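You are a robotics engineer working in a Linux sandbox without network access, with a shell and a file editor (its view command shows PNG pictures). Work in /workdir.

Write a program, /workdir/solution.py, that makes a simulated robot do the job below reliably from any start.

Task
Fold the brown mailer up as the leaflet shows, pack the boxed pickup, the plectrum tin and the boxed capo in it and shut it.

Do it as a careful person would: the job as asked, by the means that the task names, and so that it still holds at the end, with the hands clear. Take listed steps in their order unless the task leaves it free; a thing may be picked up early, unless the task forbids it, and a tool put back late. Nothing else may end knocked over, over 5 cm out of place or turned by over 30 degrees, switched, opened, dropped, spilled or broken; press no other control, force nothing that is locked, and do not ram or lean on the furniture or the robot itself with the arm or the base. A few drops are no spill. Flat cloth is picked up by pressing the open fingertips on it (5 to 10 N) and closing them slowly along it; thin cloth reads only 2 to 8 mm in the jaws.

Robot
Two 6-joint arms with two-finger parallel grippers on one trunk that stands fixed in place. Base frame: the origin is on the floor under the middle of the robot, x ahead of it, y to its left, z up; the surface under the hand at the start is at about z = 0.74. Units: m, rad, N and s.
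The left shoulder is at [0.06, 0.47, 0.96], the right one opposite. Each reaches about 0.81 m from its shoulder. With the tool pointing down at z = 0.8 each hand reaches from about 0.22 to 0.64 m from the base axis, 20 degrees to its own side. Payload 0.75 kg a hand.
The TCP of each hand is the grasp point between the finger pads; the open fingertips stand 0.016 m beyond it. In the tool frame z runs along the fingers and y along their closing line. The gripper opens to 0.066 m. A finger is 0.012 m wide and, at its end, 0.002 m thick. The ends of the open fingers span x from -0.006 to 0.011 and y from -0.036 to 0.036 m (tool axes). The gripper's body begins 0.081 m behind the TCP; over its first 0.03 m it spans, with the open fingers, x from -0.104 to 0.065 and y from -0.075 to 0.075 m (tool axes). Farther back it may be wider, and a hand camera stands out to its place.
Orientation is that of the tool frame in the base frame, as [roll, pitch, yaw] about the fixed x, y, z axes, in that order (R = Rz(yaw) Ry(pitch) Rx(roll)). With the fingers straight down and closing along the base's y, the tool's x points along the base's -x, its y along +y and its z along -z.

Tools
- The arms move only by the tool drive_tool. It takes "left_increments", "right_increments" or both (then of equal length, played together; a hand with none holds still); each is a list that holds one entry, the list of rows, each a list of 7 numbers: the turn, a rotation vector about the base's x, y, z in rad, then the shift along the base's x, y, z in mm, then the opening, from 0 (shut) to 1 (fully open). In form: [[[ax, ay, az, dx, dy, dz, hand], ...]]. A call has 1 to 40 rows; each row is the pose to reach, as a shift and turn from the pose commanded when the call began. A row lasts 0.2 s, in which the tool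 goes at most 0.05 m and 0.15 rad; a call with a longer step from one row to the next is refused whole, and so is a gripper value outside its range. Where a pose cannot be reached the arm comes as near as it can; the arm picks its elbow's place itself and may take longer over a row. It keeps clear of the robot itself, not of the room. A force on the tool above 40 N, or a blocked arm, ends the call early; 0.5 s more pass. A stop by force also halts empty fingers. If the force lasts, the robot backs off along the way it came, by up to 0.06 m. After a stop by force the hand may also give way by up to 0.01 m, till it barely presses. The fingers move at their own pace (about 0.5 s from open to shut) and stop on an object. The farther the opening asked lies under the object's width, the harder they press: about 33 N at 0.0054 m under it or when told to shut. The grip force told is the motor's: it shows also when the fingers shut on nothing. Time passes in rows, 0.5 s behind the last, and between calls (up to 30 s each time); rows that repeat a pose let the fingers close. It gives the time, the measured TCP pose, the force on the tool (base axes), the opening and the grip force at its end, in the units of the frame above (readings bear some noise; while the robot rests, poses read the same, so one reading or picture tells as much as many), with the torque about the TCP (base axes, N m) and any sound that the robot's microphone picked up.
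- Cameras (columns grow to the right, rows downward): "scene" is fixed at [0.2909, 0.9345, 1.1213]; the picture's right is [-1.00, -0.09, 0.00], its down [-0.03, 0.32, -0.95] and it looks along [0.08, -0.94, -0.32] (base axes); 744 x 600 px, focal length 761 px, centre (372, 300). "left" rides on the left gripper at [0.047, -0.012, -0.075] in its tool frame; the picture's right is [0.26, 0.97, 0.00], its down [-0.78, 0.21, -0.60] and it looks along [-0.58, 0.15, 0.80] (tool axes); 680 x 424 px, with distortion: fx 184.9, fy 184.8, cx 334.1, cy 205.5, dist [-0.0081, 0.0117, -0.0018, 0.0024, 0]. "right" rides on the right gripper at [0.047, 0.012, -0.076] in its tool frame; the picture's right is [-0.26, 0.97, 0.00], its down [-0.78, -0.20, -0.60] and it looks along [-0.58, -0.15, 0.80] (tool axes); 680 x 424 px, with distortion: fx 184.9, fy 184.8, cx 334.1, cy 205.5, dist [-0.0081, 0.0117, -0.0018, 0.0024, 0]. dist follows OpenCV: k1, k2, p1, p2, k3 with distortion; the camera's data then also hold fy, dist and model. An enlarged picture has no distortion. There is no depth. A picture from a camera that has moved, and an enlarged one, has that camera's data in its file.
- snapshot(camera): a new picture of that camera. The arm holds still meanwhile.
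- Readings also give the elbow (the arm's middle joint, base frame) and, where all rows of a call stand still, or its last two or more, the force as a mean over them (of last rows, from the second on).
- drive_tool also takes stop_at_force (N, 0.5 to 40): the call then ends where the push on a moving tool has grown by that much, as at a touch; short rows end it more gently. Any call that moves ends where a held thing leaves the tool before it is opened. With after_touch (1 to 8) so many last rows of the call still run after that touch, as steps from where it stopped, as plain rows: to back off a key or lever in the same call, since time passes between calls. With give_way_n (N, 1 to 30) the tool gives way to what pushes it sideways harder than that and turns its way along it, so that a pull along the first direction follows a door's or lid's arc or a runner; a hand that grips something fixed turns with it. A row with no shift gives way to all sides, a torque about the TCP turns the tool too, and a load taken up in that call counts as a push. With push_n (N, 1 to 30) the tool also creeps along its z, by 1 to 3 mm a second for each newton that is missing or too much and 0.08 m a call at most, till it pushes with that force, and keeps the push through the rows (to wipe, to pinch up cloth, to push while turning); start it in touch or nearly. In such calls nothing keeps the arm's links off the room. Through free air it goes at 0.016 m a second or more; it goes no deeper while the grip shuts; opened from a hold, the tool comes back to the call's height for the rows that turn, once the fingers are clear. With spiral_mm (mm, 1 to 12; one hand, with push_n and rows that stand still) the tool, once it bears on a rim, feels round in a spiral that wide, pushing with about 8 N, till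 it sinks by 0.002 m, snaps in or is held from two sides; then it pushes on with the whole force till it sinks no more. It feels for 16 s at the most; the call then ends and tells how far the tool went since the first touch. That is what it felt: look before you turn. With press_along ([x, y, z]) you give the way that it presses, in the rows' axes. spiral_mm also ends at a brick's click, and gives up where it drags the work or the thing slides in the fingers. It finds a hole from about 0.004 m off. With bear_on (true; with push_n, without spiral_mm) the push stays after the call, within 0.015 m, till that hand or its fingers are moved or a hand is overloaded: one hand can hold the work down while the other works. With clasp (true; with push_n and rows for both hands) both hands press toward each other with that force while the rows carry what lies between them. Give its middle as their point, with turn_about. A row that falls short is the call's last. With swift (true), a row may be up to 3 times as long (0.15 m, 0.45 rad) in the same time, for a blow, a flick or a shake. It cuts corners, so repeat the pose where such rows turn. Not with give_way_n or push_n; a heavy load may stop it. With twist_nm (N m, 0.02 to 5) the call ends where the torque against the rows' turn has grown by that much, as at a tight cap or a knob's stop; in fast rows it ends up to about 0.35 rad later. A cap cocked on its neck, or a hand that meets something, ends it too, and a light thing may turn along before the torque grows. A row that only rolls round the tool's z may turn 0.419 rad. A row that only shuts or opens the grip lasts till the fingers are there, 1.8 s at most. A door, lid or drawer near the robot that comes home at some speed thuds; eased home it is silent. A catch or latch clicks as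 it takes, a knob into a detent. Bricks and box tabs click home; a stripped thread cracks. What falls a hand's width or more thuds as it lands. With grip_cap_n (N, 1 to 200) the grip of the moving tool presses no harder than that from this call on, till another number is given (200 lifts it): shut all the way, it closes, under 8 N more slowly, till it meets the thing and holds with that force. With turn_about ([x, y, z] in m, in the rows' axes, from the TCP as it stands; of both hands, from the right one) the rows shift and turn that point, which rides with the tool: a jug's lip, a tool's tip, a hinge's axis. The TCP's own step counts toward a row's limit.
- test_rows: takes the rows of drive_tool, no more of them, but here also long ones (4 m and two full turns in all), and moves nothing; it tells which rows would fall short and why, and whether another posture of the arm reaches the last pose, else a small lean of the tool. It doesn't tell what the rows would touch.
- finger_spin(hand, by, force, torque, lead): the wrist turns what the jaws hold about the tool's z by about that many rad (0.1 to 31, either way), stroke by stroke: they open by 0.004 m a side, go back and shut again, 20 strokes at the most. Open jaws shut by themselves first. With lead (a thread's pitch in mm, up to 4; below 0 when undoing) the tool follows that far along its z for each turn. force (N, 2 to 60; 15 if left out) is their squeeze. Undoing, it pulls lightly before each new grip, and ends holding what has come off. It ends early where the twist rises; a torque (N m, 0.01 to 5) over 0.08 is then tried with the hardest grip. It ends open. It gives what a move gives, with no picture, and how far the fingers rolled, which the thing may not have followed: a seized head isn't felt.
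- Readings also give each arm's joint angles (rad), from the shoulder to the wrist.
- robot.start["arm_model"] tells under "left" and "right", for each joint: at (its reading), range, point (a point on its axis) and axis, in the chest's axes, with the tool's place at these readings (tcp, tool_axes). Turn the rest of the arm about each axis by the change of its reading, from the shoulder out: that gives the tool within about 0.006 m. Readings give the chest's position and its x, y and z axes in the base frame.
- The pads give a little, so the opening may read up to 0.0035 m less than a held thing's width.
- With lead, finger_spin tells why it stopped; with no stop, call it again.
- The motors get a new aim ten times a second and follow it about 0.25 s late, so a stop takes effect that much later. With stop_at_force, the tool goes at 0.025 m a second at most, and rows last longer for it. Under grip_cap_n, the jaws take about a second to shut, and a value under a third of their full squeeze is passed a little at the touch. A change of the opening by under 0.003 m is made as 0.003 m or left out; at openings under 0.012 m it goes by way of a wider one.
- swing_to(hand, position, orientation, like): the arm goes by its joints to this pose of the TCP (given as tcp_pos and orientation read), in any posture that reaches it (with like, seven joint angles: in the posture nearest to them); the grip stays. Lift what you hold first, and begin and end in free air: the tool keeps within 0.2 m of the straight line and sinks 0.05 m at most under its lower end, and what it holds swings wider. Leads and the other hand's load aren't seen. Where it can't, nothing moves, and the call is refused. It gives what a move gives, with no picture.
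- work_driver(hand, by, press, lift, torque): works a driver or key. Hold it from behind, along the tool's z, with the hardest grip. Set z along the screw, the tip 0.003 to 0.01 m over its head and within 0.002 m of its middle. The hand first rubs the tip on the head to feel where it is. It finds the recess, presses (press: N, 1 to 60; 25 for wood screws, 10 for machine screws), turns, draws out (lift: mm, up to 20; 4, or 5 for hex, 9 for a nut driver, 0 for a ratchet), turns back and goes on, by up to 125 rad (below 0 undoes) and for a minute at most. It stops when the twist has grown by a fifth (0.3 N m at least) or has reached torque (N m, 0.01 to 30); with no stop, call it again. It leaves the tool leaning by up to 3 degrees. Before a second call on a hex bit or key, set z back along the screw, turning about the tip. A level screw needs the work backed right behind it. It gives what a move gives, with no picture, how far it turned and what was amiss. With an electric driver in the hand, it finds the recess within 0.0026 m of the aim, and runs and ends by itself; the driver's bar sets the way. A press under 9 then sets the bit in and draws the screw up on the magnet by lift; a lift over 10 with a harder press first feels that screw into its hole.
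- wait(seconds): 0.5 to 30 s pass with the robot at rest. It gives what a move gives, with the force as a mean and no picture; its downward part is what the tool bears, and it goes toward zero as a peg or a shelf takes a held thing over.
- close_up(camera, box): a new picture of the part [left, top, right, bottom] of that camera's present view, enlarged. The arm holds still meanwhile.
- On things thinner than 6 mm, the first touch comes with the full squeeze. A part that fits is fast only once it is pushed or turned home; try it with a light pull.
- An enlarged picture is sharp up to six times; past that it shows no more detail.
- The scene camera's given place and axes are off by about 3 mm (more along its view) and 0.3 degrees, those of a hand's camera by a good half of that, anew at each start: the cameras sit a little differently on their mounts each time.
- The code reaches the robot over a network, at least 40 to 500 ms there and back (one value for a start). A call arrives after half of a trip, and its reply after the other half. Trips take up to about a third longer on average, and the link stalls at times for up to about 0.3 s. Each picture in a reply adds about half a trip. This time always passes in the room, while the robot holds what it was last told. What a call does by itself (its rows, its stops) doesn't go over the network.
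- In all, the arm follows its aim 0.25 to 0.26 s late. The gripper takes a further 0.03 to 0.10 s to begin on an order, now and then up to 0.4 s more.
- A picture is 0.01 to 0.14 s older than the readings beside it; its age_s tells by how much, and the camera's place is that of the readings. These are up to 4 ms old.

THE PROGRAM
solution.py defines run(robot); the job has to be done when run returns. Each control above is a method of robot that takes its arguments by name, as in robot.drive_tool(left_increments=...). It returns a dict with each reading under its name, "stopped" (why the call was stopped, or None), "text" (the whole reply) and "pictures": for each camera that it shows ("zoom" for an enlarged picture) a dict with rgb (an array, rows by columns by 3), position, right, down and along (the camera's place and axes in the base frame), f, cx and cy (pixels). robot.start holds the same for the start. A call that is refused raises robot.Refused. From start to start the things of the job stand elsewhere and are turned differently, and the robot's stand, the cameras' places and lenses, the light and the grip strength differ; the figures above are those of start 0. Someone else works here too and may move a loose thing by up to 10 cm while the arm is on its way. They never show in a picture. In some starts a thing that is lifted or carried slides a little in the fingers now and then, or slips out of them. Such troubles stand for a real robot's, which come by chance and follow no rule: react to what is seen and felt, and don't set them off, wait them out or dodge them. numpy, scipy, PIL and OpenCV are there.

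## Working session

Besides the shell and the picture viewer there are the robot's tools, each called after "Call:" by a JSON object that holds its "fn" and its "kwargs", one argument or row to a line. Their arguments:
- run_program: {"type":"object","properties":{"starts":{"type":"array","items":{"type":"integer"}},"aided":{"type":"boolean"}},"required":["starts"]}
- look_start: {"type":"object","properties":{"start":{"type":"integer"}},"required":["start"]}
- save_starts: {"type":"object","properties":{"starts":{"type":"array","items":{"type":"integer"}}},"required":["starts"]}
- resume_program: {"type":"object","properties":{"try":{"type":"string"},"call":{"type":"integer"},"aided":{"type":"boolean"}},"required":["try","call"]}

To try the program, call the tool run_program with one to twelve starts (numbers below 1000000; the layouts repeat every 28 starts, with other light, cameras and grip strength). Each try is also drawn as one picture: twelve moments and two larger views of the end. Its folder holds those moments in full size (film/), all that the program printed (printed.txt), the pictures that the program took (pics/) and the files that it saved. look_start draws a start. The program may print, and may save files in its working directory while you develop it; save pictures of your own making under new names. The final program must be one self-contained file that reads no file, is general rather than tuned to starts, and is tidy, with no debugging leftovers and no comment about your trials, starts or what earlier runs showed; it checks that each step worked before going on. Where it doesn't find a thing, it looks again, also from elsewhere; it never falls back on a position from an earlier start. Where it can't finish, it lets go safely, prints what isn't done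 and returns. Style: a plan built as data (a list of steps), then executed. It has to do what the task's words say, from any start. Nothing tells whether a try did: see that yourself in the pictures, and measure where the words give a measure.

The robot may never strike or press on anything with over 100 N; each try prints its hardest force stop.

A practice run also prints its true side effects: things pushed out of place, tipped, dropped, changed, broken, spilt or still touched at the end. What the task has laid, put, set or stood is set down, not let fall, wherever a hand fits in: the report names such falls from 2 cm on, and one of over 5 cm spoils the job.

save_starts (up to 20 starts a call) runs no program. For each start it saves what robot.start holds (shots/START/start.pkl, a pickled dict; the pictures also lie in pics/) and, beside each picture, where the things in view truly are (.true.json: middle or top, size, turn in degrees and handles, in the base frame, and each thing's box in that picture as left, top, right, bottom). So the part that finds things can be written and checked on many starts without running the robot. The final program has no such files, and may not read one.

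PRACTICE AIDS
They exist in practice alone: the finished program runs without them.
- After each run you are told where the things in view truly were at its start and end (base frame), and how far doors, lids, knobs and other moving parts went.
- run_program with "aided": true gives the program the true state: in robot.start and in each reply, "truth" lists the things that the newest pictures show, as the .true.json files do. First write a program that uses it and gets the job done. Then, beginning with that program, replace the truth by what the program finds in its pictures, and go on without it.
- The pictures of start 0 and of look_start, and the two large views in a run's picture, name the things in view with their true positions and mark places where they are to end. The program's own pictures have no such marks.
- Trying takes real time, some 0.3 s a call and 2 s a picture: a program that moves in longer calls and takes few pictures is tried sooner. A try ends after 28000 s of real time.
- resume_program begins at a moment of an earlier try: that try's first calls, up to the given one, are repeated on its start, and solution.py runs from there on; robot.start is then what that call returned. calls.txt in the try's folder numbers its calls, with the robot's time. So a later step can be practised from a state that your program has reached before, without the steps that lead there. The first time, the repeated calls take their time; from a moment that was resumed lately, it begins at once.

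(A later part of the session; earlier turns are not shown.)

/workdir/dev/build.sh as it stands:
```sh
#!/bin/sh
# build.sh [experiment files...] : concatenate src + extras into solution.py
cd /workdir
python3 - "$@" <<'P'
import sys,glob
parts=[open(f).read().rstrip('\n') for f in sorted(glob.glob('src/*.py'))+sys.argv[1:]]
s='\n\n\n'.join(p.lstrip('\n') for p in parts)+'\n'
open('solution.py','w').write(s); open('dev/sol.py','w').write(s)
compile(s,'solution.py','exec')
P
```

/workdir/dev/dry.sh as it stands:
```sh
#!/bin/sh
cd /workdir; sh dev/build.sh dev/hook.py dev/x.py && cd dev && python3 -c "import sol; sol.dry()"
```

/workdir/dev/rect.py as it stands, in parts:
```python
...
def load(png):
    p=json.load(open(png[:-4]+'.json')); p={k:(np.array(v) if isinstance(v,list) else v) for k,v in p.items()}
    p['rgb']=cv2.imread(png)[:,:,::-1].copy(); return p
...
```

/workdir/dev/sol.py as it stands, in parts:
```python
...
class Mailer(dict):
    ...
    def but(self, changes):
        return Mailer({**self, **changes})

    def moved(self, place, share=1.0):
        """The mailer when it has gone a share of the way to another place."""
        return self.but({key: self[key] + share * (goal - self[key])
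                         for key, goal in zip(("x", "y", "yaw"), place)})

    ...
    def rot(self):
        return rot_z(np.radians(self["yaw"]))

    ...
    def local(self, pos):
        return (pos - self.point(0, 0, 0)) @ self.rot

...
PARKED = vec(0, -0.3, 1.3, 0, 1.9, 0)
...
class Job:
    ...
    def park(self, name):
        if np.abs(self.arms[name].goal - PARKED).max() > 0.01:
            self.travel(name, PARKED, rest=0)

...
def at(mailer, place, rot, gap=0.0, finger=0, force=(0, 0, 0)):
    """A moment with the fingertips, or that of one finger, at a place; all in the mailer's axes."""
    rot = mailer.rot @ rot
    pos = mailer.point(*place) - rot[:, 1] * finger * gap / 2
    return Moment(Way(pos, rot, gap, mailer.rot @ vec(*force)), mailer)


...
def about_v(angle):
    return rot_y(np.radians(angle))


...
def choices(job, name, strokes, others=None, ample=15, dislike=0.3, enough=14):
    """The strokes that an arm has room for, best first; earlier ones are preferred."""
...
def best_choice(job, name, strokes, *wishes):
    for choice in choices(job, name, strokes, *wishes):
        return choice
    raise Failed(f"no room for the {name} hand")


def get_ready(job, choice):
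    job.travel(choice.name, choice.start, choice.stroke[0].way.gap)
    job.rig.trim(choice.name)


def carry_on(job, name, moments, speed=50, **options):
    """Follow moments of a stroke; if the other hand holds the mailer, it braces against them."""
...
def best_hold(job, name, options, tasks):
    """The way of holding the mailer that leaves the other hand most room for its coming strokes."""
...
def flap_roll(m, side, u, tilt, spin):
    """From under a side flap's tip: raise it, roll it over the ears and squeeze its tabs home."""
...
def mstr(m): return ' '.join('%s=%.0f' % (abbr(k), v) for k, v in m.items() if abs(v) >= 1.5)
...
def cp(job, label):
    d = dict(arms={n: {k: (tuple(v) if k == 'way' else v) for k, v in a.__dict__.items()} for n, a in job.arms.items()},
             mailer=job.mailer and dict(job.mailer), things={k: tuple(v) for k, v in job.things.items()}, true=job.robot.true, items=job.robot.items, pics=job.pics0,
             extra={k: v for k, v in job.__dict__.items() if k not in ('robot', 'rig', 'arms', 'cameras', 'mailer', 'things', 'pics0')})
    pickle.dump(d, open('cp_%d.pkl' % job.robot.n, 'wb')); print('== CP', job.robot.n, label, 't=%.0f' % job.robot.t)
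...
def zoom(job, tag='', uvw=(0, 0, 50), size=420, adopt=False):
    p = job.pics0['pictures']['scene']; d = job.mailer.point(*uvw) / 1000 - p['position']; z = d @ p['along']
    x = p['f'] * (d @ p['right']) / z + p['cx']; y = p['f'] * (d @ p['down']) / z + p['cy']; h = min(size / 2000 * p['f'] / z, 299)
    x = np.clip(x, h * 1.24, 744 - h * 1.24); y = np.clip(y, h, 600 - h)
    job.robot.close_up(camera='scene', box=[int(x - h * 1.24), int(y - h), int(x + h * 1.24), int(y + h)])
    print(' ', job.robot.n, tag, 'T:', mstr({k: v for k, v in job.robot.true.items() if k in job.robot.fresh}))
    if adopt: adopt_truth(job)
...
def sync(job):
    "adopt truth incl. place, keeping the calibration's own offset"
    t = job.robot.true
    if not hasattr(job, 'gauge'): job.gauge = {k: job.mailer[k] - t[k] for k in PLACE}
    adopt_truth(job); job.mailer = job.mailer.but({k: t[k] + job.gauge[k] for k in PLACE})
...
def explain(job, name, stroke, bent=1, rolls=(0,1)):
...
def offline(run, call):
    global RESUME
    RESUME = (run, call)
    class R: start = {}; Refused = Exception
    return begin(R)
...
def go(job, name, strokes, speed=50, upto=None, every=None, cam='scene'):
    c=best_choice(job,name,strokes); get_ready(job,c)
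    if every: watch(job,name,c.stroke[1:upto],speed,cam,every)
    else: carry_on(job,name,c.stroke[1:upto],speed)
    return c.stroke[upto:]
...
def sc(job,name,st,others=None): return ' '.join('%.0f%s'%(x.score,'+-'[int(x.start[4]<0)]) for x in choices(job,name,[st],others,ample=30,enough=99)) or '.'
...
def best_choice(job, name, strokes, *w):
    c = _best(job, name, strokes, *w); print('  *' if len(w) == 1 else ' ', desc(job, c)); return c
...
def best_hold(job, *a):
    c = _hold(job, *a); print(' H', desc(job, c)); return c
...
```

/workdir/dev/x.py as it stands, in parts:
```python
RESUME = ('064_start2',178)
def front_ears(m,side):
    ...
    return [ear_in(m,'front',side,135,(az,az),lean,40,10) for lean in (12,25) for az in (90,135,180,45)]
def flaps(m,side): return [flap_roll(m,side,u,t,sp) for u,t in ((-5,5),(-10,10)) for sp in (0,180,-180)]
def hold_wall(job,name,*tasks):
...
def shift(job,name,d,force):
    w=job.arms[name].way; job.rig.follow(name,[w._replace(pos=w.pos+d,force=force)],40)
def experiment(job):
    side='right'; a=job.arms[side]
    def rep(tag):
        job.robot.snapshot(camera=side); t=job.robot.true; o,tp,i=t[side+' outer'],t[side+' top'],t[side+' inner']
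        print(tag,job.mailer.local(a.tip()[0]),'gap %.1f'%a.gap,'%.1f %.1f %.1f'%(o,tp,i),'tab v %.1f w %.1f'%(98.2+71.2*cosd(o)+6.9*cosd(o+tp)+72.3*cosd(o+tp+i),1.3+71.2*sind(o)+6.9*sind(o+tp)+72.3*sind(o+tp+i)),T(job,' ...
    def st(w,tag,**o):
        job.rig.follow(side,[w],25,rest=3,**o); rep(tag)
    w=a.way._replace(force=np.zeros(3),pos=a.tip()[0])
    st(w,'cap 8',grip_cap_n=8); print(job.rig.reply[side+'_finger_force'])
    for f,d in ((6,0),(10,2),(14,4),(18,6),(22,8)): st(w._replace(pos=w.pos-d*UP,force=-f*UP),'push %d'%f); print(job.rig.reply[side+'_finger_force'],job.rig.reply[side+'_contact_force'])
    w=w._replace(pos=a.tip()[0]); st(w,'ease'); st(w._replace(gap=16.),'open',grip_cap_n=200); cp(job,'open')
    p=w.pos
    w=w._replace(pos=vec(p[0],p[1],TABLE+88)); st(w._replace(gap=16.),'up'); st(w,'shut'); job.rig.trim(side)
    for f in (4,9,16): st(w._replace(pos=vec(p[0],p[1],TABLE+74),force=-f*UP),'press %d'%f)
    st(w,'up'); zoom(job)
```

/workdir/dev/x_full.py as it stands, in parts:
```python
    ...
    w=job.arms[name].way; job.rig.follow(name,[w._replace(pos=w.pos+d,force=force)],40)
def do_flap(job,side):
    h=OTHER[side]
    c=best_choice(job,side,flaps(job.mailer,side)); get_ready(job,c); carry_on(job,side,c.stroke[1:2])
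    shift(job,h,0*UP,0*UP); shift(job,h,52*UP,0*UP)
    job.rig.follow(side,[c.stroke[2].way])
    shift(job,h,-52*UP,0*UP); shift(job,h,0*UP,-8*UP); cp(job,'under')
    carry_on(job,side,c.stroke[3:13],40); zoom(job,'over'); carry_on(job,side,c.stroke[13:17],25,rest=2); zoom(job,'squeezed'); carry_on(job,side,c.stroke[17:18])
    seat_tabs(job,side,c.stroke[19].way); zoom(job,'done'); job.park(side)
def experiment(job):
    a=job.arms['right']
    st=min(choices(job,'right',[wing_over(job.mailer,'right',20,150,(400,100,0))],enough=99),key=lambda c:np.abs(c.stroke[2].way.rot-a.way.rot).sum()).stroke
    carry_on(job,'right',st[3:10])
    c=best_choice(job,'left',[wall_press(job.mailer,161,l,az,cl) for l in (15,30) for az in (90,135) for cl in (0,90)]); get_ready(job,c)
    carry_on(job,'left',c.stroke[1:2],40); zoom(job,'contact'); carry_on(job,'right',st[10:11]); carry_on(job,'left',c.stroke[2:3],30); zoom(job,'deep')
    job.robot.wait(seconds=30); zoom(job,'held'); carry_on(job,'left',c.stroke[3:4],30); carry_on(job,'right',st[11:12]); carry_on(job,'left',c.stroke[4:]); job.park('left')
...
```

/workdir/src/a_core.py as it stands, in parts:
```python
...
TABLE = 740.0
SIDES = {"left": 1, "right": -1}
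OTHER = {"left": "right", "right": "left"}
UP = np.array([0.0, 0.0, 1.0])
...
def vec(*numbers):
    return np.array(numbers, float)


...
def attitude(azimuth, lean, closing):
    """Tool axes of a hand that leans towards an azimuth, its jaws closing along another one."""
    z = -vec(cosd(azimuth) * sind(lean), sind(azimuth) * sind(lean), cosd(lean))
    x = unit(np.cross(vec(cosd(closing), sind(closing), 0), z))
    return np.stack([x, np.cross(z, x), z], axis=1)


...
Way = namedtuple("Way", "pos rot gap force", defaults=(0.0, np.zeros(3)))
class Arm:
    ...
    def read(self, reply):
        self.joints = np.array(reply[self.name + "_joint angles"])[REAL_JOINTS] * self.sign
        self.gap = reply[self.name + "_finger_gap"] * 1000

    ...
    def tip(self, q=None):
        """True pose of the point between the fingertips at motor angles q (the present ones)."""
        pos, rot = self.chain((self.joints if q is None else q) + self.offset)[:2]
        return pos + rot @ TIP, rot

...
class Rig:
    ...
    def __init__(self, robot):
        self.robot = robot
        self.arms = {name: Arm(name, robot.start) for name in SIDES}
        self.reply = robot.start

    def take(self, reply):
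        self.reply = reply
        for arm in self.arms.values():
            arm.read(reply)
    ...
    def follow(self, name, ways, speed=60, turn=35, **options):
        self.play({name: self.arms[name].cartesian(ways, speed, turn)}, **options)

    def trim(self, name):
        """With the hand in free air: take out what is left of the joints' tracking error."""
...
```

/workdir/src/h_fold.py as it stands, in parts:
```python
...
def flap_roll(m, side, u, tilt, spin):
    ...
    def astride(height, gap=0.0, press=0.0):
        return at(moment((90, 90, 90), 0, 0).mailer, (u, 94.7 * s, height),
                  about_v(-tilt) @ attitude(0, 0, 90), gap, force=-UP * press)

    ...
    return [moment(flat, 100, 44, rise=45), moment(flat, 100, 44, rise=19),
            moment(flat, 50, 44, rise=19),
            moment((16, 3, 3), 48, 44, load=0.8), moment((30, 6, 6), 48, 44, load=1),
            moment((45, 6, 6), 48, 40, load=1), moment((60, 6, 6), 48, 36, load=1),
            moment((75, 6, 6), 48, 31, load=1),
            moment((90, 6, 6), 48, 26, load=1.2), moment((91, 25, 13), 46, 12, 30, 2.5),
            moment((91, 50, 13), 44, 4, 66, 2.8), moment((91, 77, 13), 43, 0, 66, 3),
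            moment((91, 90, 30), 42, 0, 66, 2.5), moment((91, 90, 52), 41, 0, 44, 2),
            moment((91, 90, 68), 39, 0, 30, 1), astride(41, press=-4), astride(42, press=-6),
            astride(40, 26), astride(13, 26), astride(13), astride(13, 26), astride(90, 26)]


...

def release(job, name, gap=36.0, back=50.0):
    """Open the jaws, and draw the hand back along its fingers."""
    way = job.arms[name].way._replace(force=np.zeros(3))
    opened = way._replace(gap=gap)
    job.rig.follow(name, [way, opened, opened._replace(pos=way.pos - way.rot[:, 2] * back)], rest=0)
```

Call:
{"fn": "resume_program", "kwargs": {
  "try": "064_start2",
  "call": 178,
  "aided": true
}}

```text
start 2: the program ran to its end; ended at 654 s after 30 calls; force stops 0; side effects: wj order board was pushed out of place; wj box front is still touched; picture: runs/065_start2/film.png
truly, at the start (base frame, m): brown mailer middle [0.307, 0.152, 0.741], turned -79.0 degrees; boxed pickup middle [0.437, -0.263, 0.758], turned -101.0 degrees; brown mailer inside top [0.311, 0.153, 0.743], turned -79.0 degrees; plectrum tin middle [0.358, -0.243, 0.756], turned -110.0 degrees; boxed capo middle [0.282, -0.224, 0.756], turned -99.0 degrees; brown mailer back wall middle [0.402, 0.17, 0.741], turned to -0.0 degrees (shut 90.0, open 0.0); brown mailer right outer wall middle [0.331, 0.021, 0.741], turned to 0.0 degrees (shut 90.0, open 0.0); brown mailer right back ear middle [0.423, 0.049, 0.741], turned to 0.0 degrees (shut 90.0, open 0.0); brown mailer right wall top middle [0.338, -0.018, 0.741], turned to 0.0 degrees (shut 90.0, open 0.0); brown mailer front wall middle [0.212, 0.135, 0.741], turned to 0.0 degrees (shut 90.0, open 0.0); brown mailer right front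 ear middle [0.235, 0.014, 0.741], turned to -0.0 degrees (shut 90.0, open 0.0); brown mailer right inner wall middle [0.345, -0.055, 0.741], turned to 0.0 degrees (shut 90.0, open 0.0); brown mailer lid middle [0.496, 0.188, 0.741], turned to -0.0 degrees (shut 90.0, open 0.0); brown mailer right lid wing middle [0.517, 0.076, 0.741], turned to 0.0 degrees (shut 90.0, open 0.0); brown mailer left outer wall middle [0.282, 0.284, 0.741], turned to 0.0 degrees (shut 90.0, open 0.0); brown mailer left back ear middle [0.378, 0.29, 0.741], turned to 0.0 degrees (shut 90.0, open 0.0)
truly, at the end (base frame, m): brown mailer middle [0.394, 0.094, 0.742], turned -88.0 degrees; boxed pickup middle [0.606, -0.309, 0.754], turned -102.0 degrees; brown mailer inside top [0.398, 0.094, 0.743], turned -88.0 degrees; plectrum tin middle [0.456, -0.271, 0.756], turned -110.0 degrees; boxed capo middle [0.382, -0.253, 0.756], turned -99.0 degrees; brown mailer right wall top middle [0.397, -0.001, 0.813], turned to 79.7 degrees (shut 90.0, open 0.0); brown mailer front wall middle [0.332, 0.092, 0.777], turned to 88.4 degrees (shut 90.0, open 0.0); brown mailer left front ear middle [0.357, 0.189, 0.776], turned to 86.3 degrees (shut 90.0, open 0.0); brown mailer right inner wall middle [0.397, 0.002, 0.779], turned to 99.7 degrees (shut 90.0, open 0.0); brown mailer right outer wall middle [0.397, -0.005, 0.777], turned to 89.7 degrees (shut 90.0, open 0.0); brown mailer right front ear middle [0.362, -0.002, 0.776], turned to 89.6 degrees (shut 90.0, open 0.0); brown mailer right back ear middle [0.432, 0.0, 0.777], turned to 89.5 degrees (shut 90.0, open 0.0); brown mailer right lid wing middle [0.461, -0.018, 0.873], turned to 0.5 degrees (shut 90.0, open 0.0); brown mailer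 left back ear middle [0.427, 0.196, 0.777], turned to 77.6 degrees (shut 90.0, open 0.0); brown mailer left outer wall middle [0.39, 0.228, 0.742], turned to 0.3 degrees (shut 90.0, open 0.0); brown mailer lid middle [0.458, 0.096, 0.872], turned to 1.9 degrees (shut 90.0, open 0.0)
truly, parts that move: brown mailer back wall turns from 90 (shut) to 0 (open) degrees: -0 at the start, -0 to 88.1 on the way, 88.1 at the end; brown mailer right outer wall turns from 90 (shut) to 0 (open) degrees: 0 at the start, 0 to 90.4 on the way, 89.7 at the end; brown mailer right back ear turns from 90 (shut) to 0 (open) degrees: 0 at the start, 0 to 90.7 on the way, 89.5 at the end; brown mailer right wall top turns from 90 (shut) to 0 (open) degrees: 0 at the start, 0 to 79.7 on the way, 79.7 at the end; brown mailer front wall turns from 90 (shut) to 0 (open) degrees: 0 at the start, 0 to 89.4 on the way, 88.4 at the end; brown mailer right front ear turns from 90 (shut) to 0 (open) degrees: -0 at the start, -0 to 94.5 on the way, 89.6 at the end; brown mailer right inner wall turns from 90 (shut) to 0 (open) degrees: 0 at the start, 0 to 108.2 on the way, 99.7 at the end; brown mailer lid turns from 90 (shut) to 0 (open) degrees: -0 at the start, -0 to 1.9 on the way, 1.9 at the end
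cap 8 [ -4.8 -92.9  40.4] gap 8.6 89.9 72.0 108.1 tab v 91.8 w 2.3 back=83.2 front=88.0 RBE=89.6 RFE=89.6 x=394.0 y=94.0 yaw=2.0
17.5
push 6 [ -4.6 -92.7  41. ] gap 8.6 89.9 71.9 108.2 tab v 91.8 w 2.4 back=83.2 front=87.8 RBE=89.6 RFE=89.6 x=394.0 y=94.0 yaw=2.0
17.1 [-6.4, -9.2, 5.9]
push 10 [ -5.4 -92.8  39.3] gap 8.6 90.3 72.0 108.1 tab v 91.8 w 2.3 back=83.2 front=87.8 RBE=89.9 RFE=89.9 x=394.0 y=94.0 yaw=2.0
17.4 [-6.3, -11.0, 15.4]
push 14 [ -5.1 -92.9  38.5] gap 8.6 90.3 72.8 107.3 tab v 91.7 w 2.2 back=83.3 front=87.9 RBE=89.9 RFE=89.9 x=394.0 y=94.0 yaw=2.0
17.3 [4.9, 6.9, 19.8]
push 18 [ -5.4 -92.8  35.7] gap 8.6 89.8 74.5 105.6 tab v 91.7 w 2.1 back=83.3 front=87.9 RBE=89.6 RFE=89.6 x=394.0 y=94.0 yaw=2.0
17.7 [-3.0, -4.3, 20.2]
push 22 [ -5.8 -93.3  30.1] gap 8.6 89.8 75.8 104.4 tab v 91.8 w 1.9 back=83.4 front=87.9 RBE=89.6 RFE=89.6 x=394.0 y=94.0 yaw=2.0
17.7 [3.0, 5.5, 21.3]
ease [ -6.  -93.5  29.8] gap 8.6 89.8 76.6 103.6 tab v 91.7 w 1.8 back=83.5 front=88.0 RBE=89.5 RFE=89.6 x=394.0 y=94.0 yaw=2.0
open [ -6.4 -93.5  29.2] gap 15.5 89.7 75.8 103.4 tab v 90.5 w 1.9 back=83.5 front=88.0 RBE=89.5 RFE=89.6 x=394.0 y=94.0 yaw=2.0
== CP 194 open t=638
up [ -7.5 -92.5  87.8] gap 15.5 89.7 75.8 103.4 tab v 90.5 w 1.9 back=83.5 front=88.0 RBE=89.5 RFE=89.6 x=394.0 y=94.0 yaw=2.0
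shut [ -7.2 -92.   88.4] gap 0.0 89.7 75.8 103.4 tab v 90.5 w 1.9 back=83.5 front=88.0 RBE=89.5 RFE=89.6 x=394.0 y=94.0 yaw=2.0
press 4 [ -8.6 -93.2  73.6] gap 0.0 90.3 76.7 102.6 tab v 90.6 w 1.8 back=83.5 front=87.9 RBE=90.7 RFE=90.0 x=394.0 y=94.0 yaw=2.0
press 9 [ -8.2 -93.4  73.6] gap 0.0 90.2 79.6 99.8 tab v 90.7 w 1.4 back=83.7 front=87.9 RBE=90.5 RFE=90.0 x=394.0 y=94.0 yaw=2.0
  HEARD 204 click, click
press 16 [ -8.2 -93.4  73.6] gap 0.0 89.9 79.7 99.7 tab v 90.7 w 1.5 back=88.1 front=88.1 RBE=89.6 RFE=90.0 x=394.0 y=94.0 yaw=2.0
up [ -6.4 -94.4  87.2] gap 0.0 89.7 79.7 99.7 tab v 90.7 w 1.5 back=88.1 front=88.4 RBE=89.5 RFE=89.6 x=394.0 y=94.0 yaw=2.0
  208  T: x=394 y=94 yaw=2 RO=90 RBE=90 RT=80 front=88 RFE=90 RI=100 lid=2 LBE=78 LFE=86
```

```bash
cd /workdir
python3 - <<'E'
import json
for t in json.load(open('shots/2/pics/000_scene.true.json')):
    if 'mailer' not in t['name'] or 'inside' in t['name'] or 'goal' in t['name']: print({k:v for k,v in t.items() if k!='box'})
E
```

```text
Traceback (most recent call last):
  File "<stdin>", line 3, in <module>
TypeError: string indices must be integers, not 'str'
```

```bash
cd /workdir; python3 - <<'E'
import json
d=json.load(open('shots/2/pics/000_scene.true.json')); print(d.keys())
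for k,v in d.items():
    if isinstance(v,list):
        for t in v:
            if isinstance(t,dict) and ('mailer' not in t['name'] or 'inside' in t['name'] or 'goal' in t['name']): print(t)
    else: print(k,v)
E
```

```text
dict_keys(['time_s', 'things'])
time_s 0.0
{'name': 'boxed pickup', 'centre': [0.437, -0.263, 0.758], 'size': [0.095, 0.042, 0.021], 'yaw': -101.0, 'tilt': 0, 'foot_top_z': [0.748, 0.769], 'box': [481, 459, 561, 551]}
{'name': 'brown mailer inside', 'top': [0.311, 0.153, 0.743], 'size': [0.152, 0.096], 'yaw': -79.0}
{'name': 'plectrum tin', 'centre': [0.358, -0.243, 0.756], 'size': [0.058, 0.042, 0.016], 'yaw': -110.0, 'tilt': 0, 'foot_top_z': [0.748, 0.764], 'box': [407, 486, 459, 541]}
{'name': 'boxed capo', 'centre': [0.282, -0.224, 0.756], 'size': [0.08, 0.03, 0.017], 'yaw': -99.0, 'tilt': 0, 'foot_top_z': [0.748, 0.765], 'box': [323, 483, 373, 562]}
```

```bash
cd /workdir; python3 - <<'E'
s=open('src/a_core.py').read()
s=s.replace('''        self.reply = robot.start

    def take(self, reply):
        self.reply = reply
''','''        self.reply, self.clicks = robot.start, 0

    def take(self, reply):
        self.reply = reply
        self.clicks += (reply.get("heard") or "").count("click")
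''')
open('src/a_core.py','w').write(s)
s=open('src/h_fold.py').read()
a=s.index('            moment((91, 90, 68), 39'); b=s.index('def release')
s=s[:a]+'''            moment((91, 90, 68), 39, 0, 30, 1), astride(41, press=-4), astride(42, press=-6)]


def catch_tabs(job, name):
    """Slide lightly shut jaws down a rolled wall, so that its tabs sink into their slots."""
    arm, rig = job.arms[name], job.rig
    way = Way(arm.tip()[0], arm.way.rot)
    rig.follow(name, [way], rest=3, grip_cap_n=8)
    rig.follow(name, [Way(way.pos - UP * depth, way.rot, 0.0, -UP * push)
                      for depth, push in ((2, 12), (6, 19), (12, 22))], 12, rest=3)
    way = Way(arm.tip()[0], way.rot)
    rig.follow(name, [way, way._replace(gap=18.0)], 25, rest=2, grip_cap_n=200)


def seat_tabs(job, name):
    """Press on the top of the wall between the jaws; tells whether its tabs clicked."""
    arm, rig = job.arms[name], job.rig
    top = Way(vec(*arm.tip()[0][:2], TABLE + 74), arm.way.rot)
    above = top._replace(pos=top.pos + UP * 14)
    rig.follow(name, [above._replace(gap=18.0), above], 45)
    rig.trim(name)
    clicks = rig.clicks
    for push in (17, 25):
        if rig.clicks == clicks:
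            rig.follow(name, [top, top._replace(force=-UP * push)], 25, rest=3)
    rig.follow(name, [top, above])
    return rig.clicks > clicks


def wall_side(m, side, u, tilt, press):
    """Pinch a finished side wall from above."""
    def moment(height, gap=0.0, force=0.0):
        return at(m, (u, 94.8 * SIDES[side], height), about_v(-tilt) @ attitude(0, 0, 90), gap,
                  force=-UP * force)

    return [moment(88, 34), moment(42, 34), moment(42), moment(42, force=press)]


'''+s[b:]
open('src/h_fold.py','w').write(s)
s=open('dev/x.py').read().replace("('064_start2',178)","('065_start2',194)")
head=s[:s.index('def experiment')]
body='''def do_flap(job,side):
    h=OTHER[side]
    c=best_choice(job,side,flaps(job.mailer,side)); get_ready(job,c); carry_on(job,side,c.stroke[1:2])
    shift(job,h,0*UP,0*UP); shift(job,h,50*UP,0*UP); zoom(job,'lifted')
    job.rig.follow(side,[c.stroke[2].way]); zoom(job,'in')
    shift(job,h,-50*UP,0*UP); shift(job,h,0*UP,-8*UP); zoom(job,'under'); cp(job,'under')
    carry_on(job,side,c.stroke[3:13],40); zoom(job,'over'); carry_on(job,side,c.stroke[13:],25,rest=2); zoom(job,'squeezed')
    catch_tabs(job,side); zoom(job,'caught'); print('click',seat_tabs(job,side)); zoom(job,'done')
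def experiment(job):
    print('click',seat_tabs(job,'right')); zoom(job); sync(job)
    release(job,'left'); job.park('left')
    c=best_hold(job,'right',[wall_side(job.mailer,'right',u,t,8) for u,t in ((-5,5),(-10,10),(0,15))],[flaps(job.mailer,'left')]); get_ready(job,c); carry_on(job,'right',c.stroke[1:],40)
    do_flap(job,'left'); job.park('left'); zoom(job); cp(job,'box')
'''
open('dev/x.py','w').write(head+body)
E
sh dev/dry.sh | grep -v via | cut -c1-170 | tail -12
```

```text
  File "/workdir/dev/sol.py", line 1376, in dry
    try: experiment(job)
         ~~~~~~~~~~^^^^^
  File "/workdir/dev/sol.py", line 1429, in experiment
    c=best_hold(job,'right',[wall_side(job.mailer,'right',u,t,8) for u,t in ((-5,5),(-10,10),(0,15))],[flaps(job.mailer,'left')]); get_ready(job,c); carry_on(job,'right',
  File "/workdir/dev/sol.py", line 1390, in best_hold
    c = _hold(job, *a); print(' H', desc(job, c)); return c
  File "/workdir/dev/sol.py", line 981, in best_hold
    raise Failed(f"no room for the {name} hand to hold the mailer")
sol.Failed: no room for the right hand to hold the mailer

cpu 0 s, robot 23 s
```

```bash
cd /workdir/dev; cat > t6.py <<'E'
from sol import *
job=offline('065_start2',194)
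print(mstr(job.mailer))
job.mailer=job.mailer.but({'back':88,'x':396,'y':96,'yaw':2})
for n in SIDES: job.arms[n].goal=PARKED
print('hold',[sc(job,'right',wall_side(job.mailer,'right',u,t,8)) for u,t in ((-5,5),(-10,10),(0,15),(-25,10))])
for u,t in ((-5,5),(-10,10),(-5,15),(-15,5),(-20,15)):
    print(u,t,[sc(job,'left',flap_roll(job.mailer,'left',u,t,sp)) for sp in (0,180,-180,90,-90)])
explain(job,'left',flap_roll(job.mailer,'left',-10,10,0))
E
python3 t6.py | cut -c1-170
```

```text
front=90 back=83 lid=2 LFE=81 LBE=78 RFE=90 RBE=90 RO=90 RT=90 RI=90 x=386 y=95
hold ['12+', '26+ -7-', '26+ 3-', '29+ -7-']
-5 5 ['.', '.', '2+', '.', '2+']
-10 10 ['.', '.', '2+', '.', '1+']
-5 15 ['.', '.', '0+', '.', '.']
-15 5 ['.', '.', '3+', '.', '3+']
-20 15 ['.', '.', '4+', '.', '.']
 roll
   [-10. 276.  44.] [0.2, 0.4, 2.33, -1.3, 0.84, 1.27] around 85 #38 card 53 #21 other 840
   [-10. 276.  18.] [0.2, 0.49, 2.32, -1.37, 0.81, 1.38] around 85 #38 card 27 #21 other 845
   [-10. 226.  18.] [0.03, 0.49, 2.33, -1.52, 0.76, 1.37] around 85 #38 card 27 #21 other 802
   [-10. 219.  39.] [0.0, 0.41, 2.34, -1.48, 0.76, 1.28] around 85 #38 card 48 #21 other 793
   [-10. 203.  71.] [-0.05, 0.3, 2.34, -1.41, 0.76, 1.11] around 85 #38 card 51 #22 other 775
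   [-10. 181.  96.] [-0.16, 0.2, 2.31, -1.29, 0.68, 0.86] around 85 #38 card 51 #22 other 737
   [-10. 154. 114.] [-0.29, 0.14, 2.26, -1.12, 0.61, 0.56] around 85 #38 card 53 #22 other 696
   [-10. 123. 125.] [-0.43, 0.13, 2.17, -0.87, 0.55, 0.2] around 85 #38 card 45 #24 other 654
   [-10.  90. 127.] [-0.56, 0.17, 2.06, -0.6, 0.54, -0.16] around 85 #38 card 31 #24 other 615
   [ -9.  82. 113.] [-0.69, 0.26, 1.92, -0.13, 0.68, -0.67] around 85 #38 card -8 #24 other 594
   [-10.  86.  96.] [-0.73, 0.33, 1.86, 0.03, 0.77, -0.84] around 85 #38 card -22 #24 other 586
   [-10.  80.  76.] [-0.77, 0.41, 1.81, 0.1, 0.8, -0.93] around 85 #38 card -32 #24 other 575
   [-10.  86.  53.] [-0.76, 0.44, 1.84, 0.12, 0.73, -0.94] around 85 #38 card -30 #24 other 591
   [-10.  85.  41.] [-0.76, 0.47, 1.85, 0.12, 0.7, -0.95] around 85 #38 card -32 #24 other 594
   [-10.  89.  37.] [-0.76, 0.47, 1.86, 0.12, 0.68, -0.95] around 85 #38 card -32 #24 other 597
   [-10.  95.  41.] [-0.75, 0.45, 1.88, 0.12, 0.68, -0.94] around 85 #38 card -30 #24 other 602
   [-10.  95.  42.] [-0.75, 0.45, 1.88, 0.12, 0.68, -0.94] around 85 #38 card -30 #24 other 602
 roll
   [-10. 276.  44.] [0.2, 0.39, 2.35, -1.31, 0.83, -1.84] around 54 #24 card 52 #18 other 841
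   [-10. 276.  18.] [0.2, 0.49, 2.34, -1.38, 0.81, -1.74] around 50 #24 card 26 #18 other 845
   [-10. 226.  18.] [0.03, 0.48, 2.35, -1.55, 0.75, -1.74] around 51 #24 card 26 #18 other 799
   [-10. 219.  39.] [-0.0, 0.41, 2.36, -1.5, 0.75, -1.84] around 55 #24 card 47 #18 other 791
   [-10. 203.  71.] [-0.06, 0.29, 2.36, -1.43, 0.75, -2.01] around 69 #24 card 62 #22 other 774
   [-10. 181.  96.] [-0.17, 0.18, 2.34, -1.31, 0.67, -2.27] around 85 #38 card 62 #20 other 736
   [-10. 154. 114.] [-0.3, 0.13, 2.28, -1.14, 0.6, -2.56] around 85 #38 card 55 #22 other 696
   [-10. 123. 125.] [-0.44, 0.12, 2.2, -0.89, 0.54, -2.93] around 85 #38 card 36 #22 other 654
   [-10.  90. 127.] [-0.57, 0.16, 2.09, -0.61, 0.53, 2.98] around 85 #38 card 35 #22 other 615
   [ -9.  82. 113.] [-0.7, 0.25, 1.94, -0.13, 0.67, 2.45] around 85 #38 card 26 #22 other 594
   [-10.  86.  96.] [-0.75, 0.32, 1.88, 0.04, 0.75, 2.28] around 85 #38 card 23 #22 other 585
   [-10.  80.  76.] [-0.78, 0.4, 1.83, 0.11, 0.79, 2.19] around 85 #38 card 22 #22 other 575
   [-10.  86.  53.] [-0.77, 0.43, 1.87, 0.12, 0.72, 2.18] around 80 #24 card 22 #22 other 590
   [-10.  85.  41.] [-0.78, 0.46, 1.87, 0.13, 0.68, 2.17] around 73 #24 card 22 #22 other 591
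   [-10.  89.  37.] [-0.77, 0.47, 1.88, 0.13, 0.67, 2.17] around 70 #24 card 22 #22 other 594
   [-10.  95.  41.] [-0.76, 0.45, 1.9, 0.13, 0.67, 2.19] around 73 #24 card 22 #22 other 599
   [-10.  95.  42.] [-0.76, 0.44, 1.9, 0.13, 0.67, 2.19] around 73 #24 card 22 #22 other 599
```

```bash
cd /workdir/dev; cat > t6.py <<'E'
from sol import *
job=offline('065_start2',194)
job.mailer=job.mailer.but({'back':88,'x':396,'y':96,'yaw':2})
for n in SIDES: job.arms[n].goal=PARKED
explain(job,'left',flap_roll(job.mailer,'left',-10,10,-90)[:11],rolls=(0,1))
for u,t in ((0,30),(-10,30),(-10,25),(0,35),(-20,25)):
    print(u,t,[sc(job,'left',flap_roll(job.mailer,'left',u,t,sp)) for sp in (0,)])
E
python3 t6.py | cut -c1-170
```

```text
 roll
   [-10. 276.  44.] [0.21, 0.4, 2.34, -1.3, 0.83, -0.27] around 85 #38 card 39 #24 other 842
   [-10. 276.  18.] [0.21, 0.5, 2.33, -1.37, 0.81, -0.17] around 85 #38 card 13 #24 other 846
   [-10. 226.  18.] [0.04, 0.49, 2.34, -1.53, 0.76, -0.17] around 85 #38 card 13 #24 other 811
   [-10. 219.  39.] [0.01, 0.42, 2.35, -1.49, 0.76, -0.27] around 85 #38 card 34 #24 other 801
   [-10. 203.  71.] [-0.05, 0.3, 2.35, -1.42, 0.76, -0.43] around 85 #38 card 58 #21 other 784
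   [-10. 181.  96.] [-0.16, 0.2, 2.32, -1.3, 0.68, -0.3] around 85 #38 card 60 #22 other 753
   [-10. 154. 114.] [-0.29, 0.14, 2.26, -1.13, 0.61, -0.21] around 85 #38 card 49 #18 other 718
   [-10. 123. 125.] [-0.43, 0.13, 2.18, -0.88, 0.55, -0.18] around 85 #38 card 53 #24 other 661
   [-10.  90. 127.] [-0.56, 0.17, 2.06, -0.6, 0.54, -0.16] around 85 #38 card 31 #24 other 615
   [ -9.  82. 113.] [-0.69, 0.26, 1.92, -0.13, 0.68, -0.67] around 85 #38 card -8 #24 other 594
   [-10.  86.  96.] [-0.73, 0.33, 1.86, 0.03, 0.77, -0.84] around 85 #38 card -22 #24 other 586
 roll
   [-10. 276.  44.] [0.19, 0.38, 2.35, -1.3, 0.83, 2.85] around 85 #38 card 60 #22 other 819
   [-10. 276.  18.] [0.19, 0.48, 2.33, -1.38, 0.81, 2.96] around 85 #38 card 34 #22 other 826
   [-10. 226.  18.] [0.02, 0.48, 2.34, -1.54, 0.75, 2.95] around 85 #38 card 34 #22 other 780
   [-10. 219.  39.] [-0.01, 0.4, 2.35, -1.49, 0.75, 2.85] around 85 #38 card 55 #22 other 769
   [-10. 203.  71.] [-0.06, 0.29, 2.35, -1.42, 0.75, 2.68] around 85 #38 card 57 #18 other 741
   [-10. 181.  96.] [-0.18, 0.18, 2.33, -1.3, 0.67, 2.82] around 85 #38 card 59 #19 other 707
   [-10. 154. 114.] [-0.31, 0.12, 2.28, -1.13, 0.6, 2.92] around 85 #38 card 52 #21 other 686
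   [-10. 123. 125.] [-0.44, 0.12, 2.19, -0.88, 0.54, 2.95] around 85 #38 card 41 #22 other 658
   [-10.  90. 127.] [-0.57, 0.16, 2.09, -0.61, 0.53, 2.98] around 85 #38 card 35 #22 other 615
   [ -9.  82. 113.] [-0.7, 0.25, 1.94, -0.13, 0.67, 2.45] around 85 #38 card 26 #22 other 594
   [-10.  86.  96.] [-0.75, 0.32, 1.88, 0.04, 0.75, 2.28] around 85 #38 card 23 #22 other 585
0 30 ['.']
-10 30 ['.']
-10 25 ['.']
0 35 ['.']
-20 25 ['.']
```

```bash
cd /workdir/dev; cat > t6.py <<'E'
from sol import *
job=offline('065_start2',194)
for n in SIDES: job.arms[n].goal=PARKED
print(job.arms['left'].limits.round(2))
for x,y,a in ((400,70,0),(400,40,0),(370,40,0),(400,10,0),(370,10,0),(400,40,15),(400,40,-15),(370,20,-20)):
    job.mailer=job.mailer.but({'back':88,'x':x,'y':y,'yaw':a})
    print(x,y,a,[[sc(job,'left',flap_roll(job.mailer,'left',u,t,sp)) for sp in (-180,-90)] for u,t in ((-5,5),(-10,10))],[sc(job,'left',flap_roll(job.mailer,'left',u,t,0)) for u,t in ((-5,30),(-10,30))])
E
python3 t6.py | cut -c1-170
```

```text
[[-3.  -1.8  0.1 -3.  -1.8 -3. ]
 [ 3.   1.2  3.   3.   2.1  3. ]]
400 70 0 [['6+', '6+'], ['6+', '5+']] ['.', '.']
400 40 0 [['13+', '12+'], ['19+', '12+']] ['.', '.']
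370 40 0 [['12+', '12+'], ['20+', '.']] ['.', '.']
400 10 0 [['13+', '12+'], ['23+', '13+']] ['.', '.']
370 10 0 [['13+', '12+'], ['19+', '0+']] ['.', '.']
400 40 15 [['12+', '.'], ['4+', '.']] ['.', '-6-']
400 40 -15 [['.', '.'], ['.', '.']] ['7+', '7+']
370 20 -20 [['.', '.'], ['.', '.']] ['9+', '8+']
```

```bash
cd /workdir; python3 - <<'E'
s=open('src/h_fold.py').read()
s=s.replace('''def release(job''','''def draw_along(job, name, place):
    """Slide the mailer to another place by the wall that a hand is pinching."""
    m, way = job.mailer, job.arms[name].way
    shapes = [m] + [m.moved(place, share) for share in (0.25, 0.5, 0.75, 1)]
    carry_on(job, name, [at(shape, m.local(way.pos), m.rot.T @ way.rot) for shape in shapes], 60)
    job.rig.trim(name)


def release(job''')
open('src/h_fold.py','w').write(s)
s=open('dev/x.py').read()
s=s.replace("for u,t in ((-5,5),(-10,10)) for sp in (0,180,-180)]","for u,t in ((-10,10),(-5,5)) for sp in (0,180,-180)]")
head=s[:s.index('def experiment')]
body='''def experiment(job):
    print('click',seat_tabs(job,'right')); zoom(job); sync(job)
    release(job,'left'); job.park('left')
    go(job,'right',[wall_side(job.mailer,'right',u,t,0) for u,t in ((-10,10),(0,15))],40)
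    draw_along(job,'right',(370,-35,0)); zoom(job,'moved'); print(mstr(job.mailer))
    do_flap(job,'left'); job.park('left'); release(job,'right'); job.park('right'); zoom(job); sync(job); cp(job,'box')
'''
open('dev/x.py','w').write(head+body)
E
sh dev/dry.sh | grep -v via | cut -c1-170 | tail -12
```

```text
click False
  right 14 at [-10. -95.  42.] lean 10 az -180 close -90 cam [ 1.  -0.   0.2] q345 [-0.2  1.2 -2.1]
front=90 back=83 lid=2 LFE=81 LBE=78 RFE=90 RBE=90 RO=90 RT=90 RI=90 x=370 y=-35
  left -0 at [ -5. 226.  18.] lean 44 az 95 close 85 cam [-1.   0.  -0.1] q345 [-1.5  0.7  1.1]
== under t=56 front=90 back=83 lid=2 LFE=81 LBE=78 RFE=90 RBE=90 RO=90 RT=90 RI=90 x=370 y=-35
click False
== box t=130 front=90 back=83 lid=2 LFE=90 LBE=90 LO=90 LT=90 LI=90 RFE=90 RBE=90 RO=90 RT=90 RI=90 x=370 y=-35
cpu 0 s, robot 130 s
```

```bash
cd /workdir/dev; cat > t6.py <<'E'
from sol import *
job=offline('065_start2',194)
for n in SIDES: job.arms[n].goal=PARKED
m0=job.mailer.but({'back':88,'x':396,'y':96,'yaw':2}); m1=m0.moved((370,-35,0))
for u,t in ((-10,10),(0,20),(0,30),(10,35),(-10,25),(30,-25),(20,25),(0,-20)):
    job.mailer=m1
    cs=choices(job,'right',[wall_side(m0,'right',u,t,0)+wall_side(m1,'right',u,t,0)[2:]],enough=99,ample=30)
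    out=[]
    for c in cs[:2]:
        st=c.swept[-39:]
        out.append('%.0f'%c.score+str([[sc(job,'left',flap_roll(m1,'left',uu,tt,sp),st) for sp in (0,-180)] for uu,tt in ((-10,10),(-5,5),(-5,30))]))
    print(u,t,out)
E
python3 t6.py | cut -c1-170
```

```text
-10 10 ["26[['.', '-0+'], ['.', '1+'], ['.', '.']]", "-7[['.', '-0+'], ['.', '1+'], ['.', '.']]"]
0 20 ["29[['.', '0+'], ['.', '4+'], ['.', '.']]", "15[['.', '0+'], ['.', '4+'], ['.', '.']]"]
0 30 ["19[['.', '3+'], ['.', '9+'], ['.', '.']]", "15[['.', '6+'], ['.', '12+'], ['.', '.']]"]
10 35 ["17[['.', '6+'], ['.', '12+'], ['.', '.']]", "14[['.', '3+'], ['.', '9+'], ['.', '.']]"]
-10 25 ["19[['.', '6+'], ['.', '13+'], ['.', '.']]", "15[['.', '3+'], ['.', '9+'], ['.', '.']]"]
30 -25 []
20 25 ["25[['.', '0+'], ['.', '1+'], ['.', '.']]", "18[['.', '0+'], ['.', '1+'], ['.', '.']]"]
0 -20 []
```

```bash
cd /workdir; sed -i 's/for u,t in ((-10,10),(0,15))\],40)/for u,t in ((-10,25),)],40)/' dev/x.py; sh dev/dry.sh | grep -v via | cut -c1-170 | tail -12
```

```text
click False
  right 15 at [-10. -95.  42.] lean 25 az -180 close 90 cam [-0.9  0.  -0.4] q345 [-0.5  1.   1.3]
front=90 back=83 lid=2 LFE=81 LBE=78 RFE=90 RBE=90 RO=90 RT=90 RI=90 x=370 y=-35
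  left 8 at [ -5. 226.  18.] lean 44 az 95 close 85 cam [-1.   0.  -0.1] q345 [-1.5  0.7  1.1]
== under t=87 front=90 back=83 lid=2 LFE=81 LBE=78 RFE=90 RBE=90 RO=90 RT=90 RI=90 x=370 y=-35
click False
== box t=171 front=90 back=83 lid=2 LFE=90 LBE=90 LO=90 LT=90 LI=90 RFE=90 RBE=90 RO=90 RT=90 RI=90 x=370 y=-35
cpu 0 s, robot 171 s
```

Call:
{"fn": "resume_program", "kwargs": {
  "try": "065_start2",
  "call": 194,
  "aided": true
}}

```text
start 2: the program ran to its end; ended at 741 s after 43 calls; force stops 0; side effects: wj order board was pushed out of place; picture: runs/066_start2/film.png
truly, at the start (base frame, m): brown mailer middle [0.307, 0.152, 0.741], turned -79.0 degrees; boxed pickup middle [0.437, -0.263, 0.758], turned -101.0 degrees; brown mailer inside top [0.311, 0.153, 0.743], turned -79.0 degrees; plectrum tin middle [0.358, -0.243, 0.756], turned -110.0 degrees; boxed capo middle [0.282, -0.224, 0.756], turned -99.0 degrees; brown mailer back wall middle [0.402, 0.17, 0.741], turned to -0.0 degrees (shut 90.0, open 0.0); brown mailer right outer wall middle [0.331, 0.021, 0.741], turned to 0.0 degrees (shut 90.0, open 0.0); brown mailer right back ear middle [0.423, 0.049, 0.741], turned to 0.0 degrees (shut 90.0, open 0.0); brown mailer right wall top middle [0.338, -0.018, 0.741], turned to 0.0 degrees (shut 90.0, open 0.0); brown mailer front wall middle [0.212, 0.135, 0.741], turned to 0.0 degrees (shut 90.0, open 0.0); brown mailer right front ear middle [0.235, 0.014, 0.741], turned to -0.0 degrees (shut 90.0, open 0.0); brown mailer right inner wall middle [0.345, -0.055, 0.741], turned to 0.0 degrees (shut 90.0, open 0.0); brown mailer lid middle [0.496, 0.188, 0.741], turned to -0.0 degrees (shut 90.0, open 0.0);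 brown mailer right lid wing middle [0.517, 0.076, 0.741], turned to 0.0 degrees (shut 90.0, open 0.0); brown mailer left outer wall middle [0.282, 0.284, 0.741], turned to 0.0 degrees (shut 90.0, open 0.0); brown mailer left back ear middle [0.378, 0.29, 0.741], turned to 0.0 degrees (shut 90.0, open 0.0)
truly, at the end (base frame, m): brown mailer middle [0.373, -0.042, 0.742], turned -90.0 degrees; boxed pickup middle [0.606, -0.309, 0.754], turned -102.0 degrees; brown mailer inside top [0.377, -0.042, 0.743], turned -90.0 degrees; plectrum tin middle [0.456, -0.271, 0.756], turned -110.0 degrees; boxed capo middle [0.382, -0.253, 0.756], turned -99.0 degrees
truly, parts that move: brown mailer back wall turns from 90 (shut) to 0 (open) degrees: -0 at the start, -0 to 89.1 on the way, 89.1 at the end; brown mailer right outer wall turns from 90 (shut) to 0 (open) degrees: 0 at the start, 0 to 90.3 on the way, 89.7 at the end; brown mailer right back ear turns from 90 (shut) to 0 (open) degrees: 0 at the start, 0 to 90 on the way, 89.6 at the end; brown mailer right wall top turns from 90 (shut) to 0 (open) degrees: 0 at the start, 0 to 80.4 on the way, 78.2 at the end; brown mailer front wall turns from 90 (shut) to 0 (open) degrees: 0 at the start, 0 to 89.2 on the way, 89.2 at the end; brown mailer right front ear turns from 90 (shut) to 0 (open) degrees: -0 at the start, -0 to 90 on the way, 89.6 at the end; brown mailer right inner wall turns from 90 (shut) to 0 (open) degrees: 0 at the start, 0 to 108.2 on the way, 101.1 at the end; brown mailer lid turns from 90 (shut) to 0 (open) degrees: -0 at the start, -0 to 1.9 on the way, 1.8 at the end
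  HEARD 197 click, click
click True
  199  T: x=394 y=94 yaw=2 RO=90 RBE=90 RT=80 front=88 RFE=90 RI=99 lid=2 LBE=78 LFE=86
  right 15 at [-10. -95.  42.] lean 25 az -180 close 90 cam [-0.9  0.  -0.4] q345 [-0.4  1.   1.3]
  207 moved T: x=372 y=-37 back=88 RO=90 RBE=90 RT=80 front=88 RFE=90 RI=100 lid=2 LFE=86
front=88 back=84 lid=2 LFE=86 LBE=78 RFE=90 RBE=90 RO=90 RT=80 RI=99 x=370 y=-35
  left 8 at [ -5. 226.  18.] lean 44 az 95 close 85 cam [-1.   0.  -0.1] q345 [-1.5  0.7  1.1]
  213 lifted T: x=372 y=-41 z=47 back=88 RO=90 RBE=90 RT=80 front=88 RFE=90 RI=100 lid=2
  215 in T: x=375 y=-43 z=47 back=88 RO=90 RBE=90 RT=80 front=88 RFE=90 RI=101
  218 under T: x=374 y=-41 back=88 RO=90 RBE=90 RT=79 front=88 RFE=90 RI=101 LO=11 LT=6 LI=5
== CP 218 under t=689
  221 over T: x=372 y=-41 RO=90 RBE=90 RT=79 RFE=90 RI=101 LO=88 LBE=89 LT=93 LFE=89 LI=27
  223 squeezed T: x=373 y=-40 z=4 tilt=2 RO=90 RBE=90 RT=79 front=88 RFE=90 RI=101 LO=89 LBE=90 LT=86 LFE=90 LI=81
  227 caught T: x=373 y=-42 RO=90 RBE=90 RT=79 front=88 RFE=90 RI=101 LO=90 LBE=90 LT=78 LFE=90 LI=101
  HEARD 228 click, click
click False
  233 done T: x=373 y=-42 RO=90 RBE=90 RT=79 RFE=90 RI=101 LO=90 LBE=90 LT=95 LFE=90 LI=85
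  237  T: x=373 y=-42
== CP 237 box t=741
```

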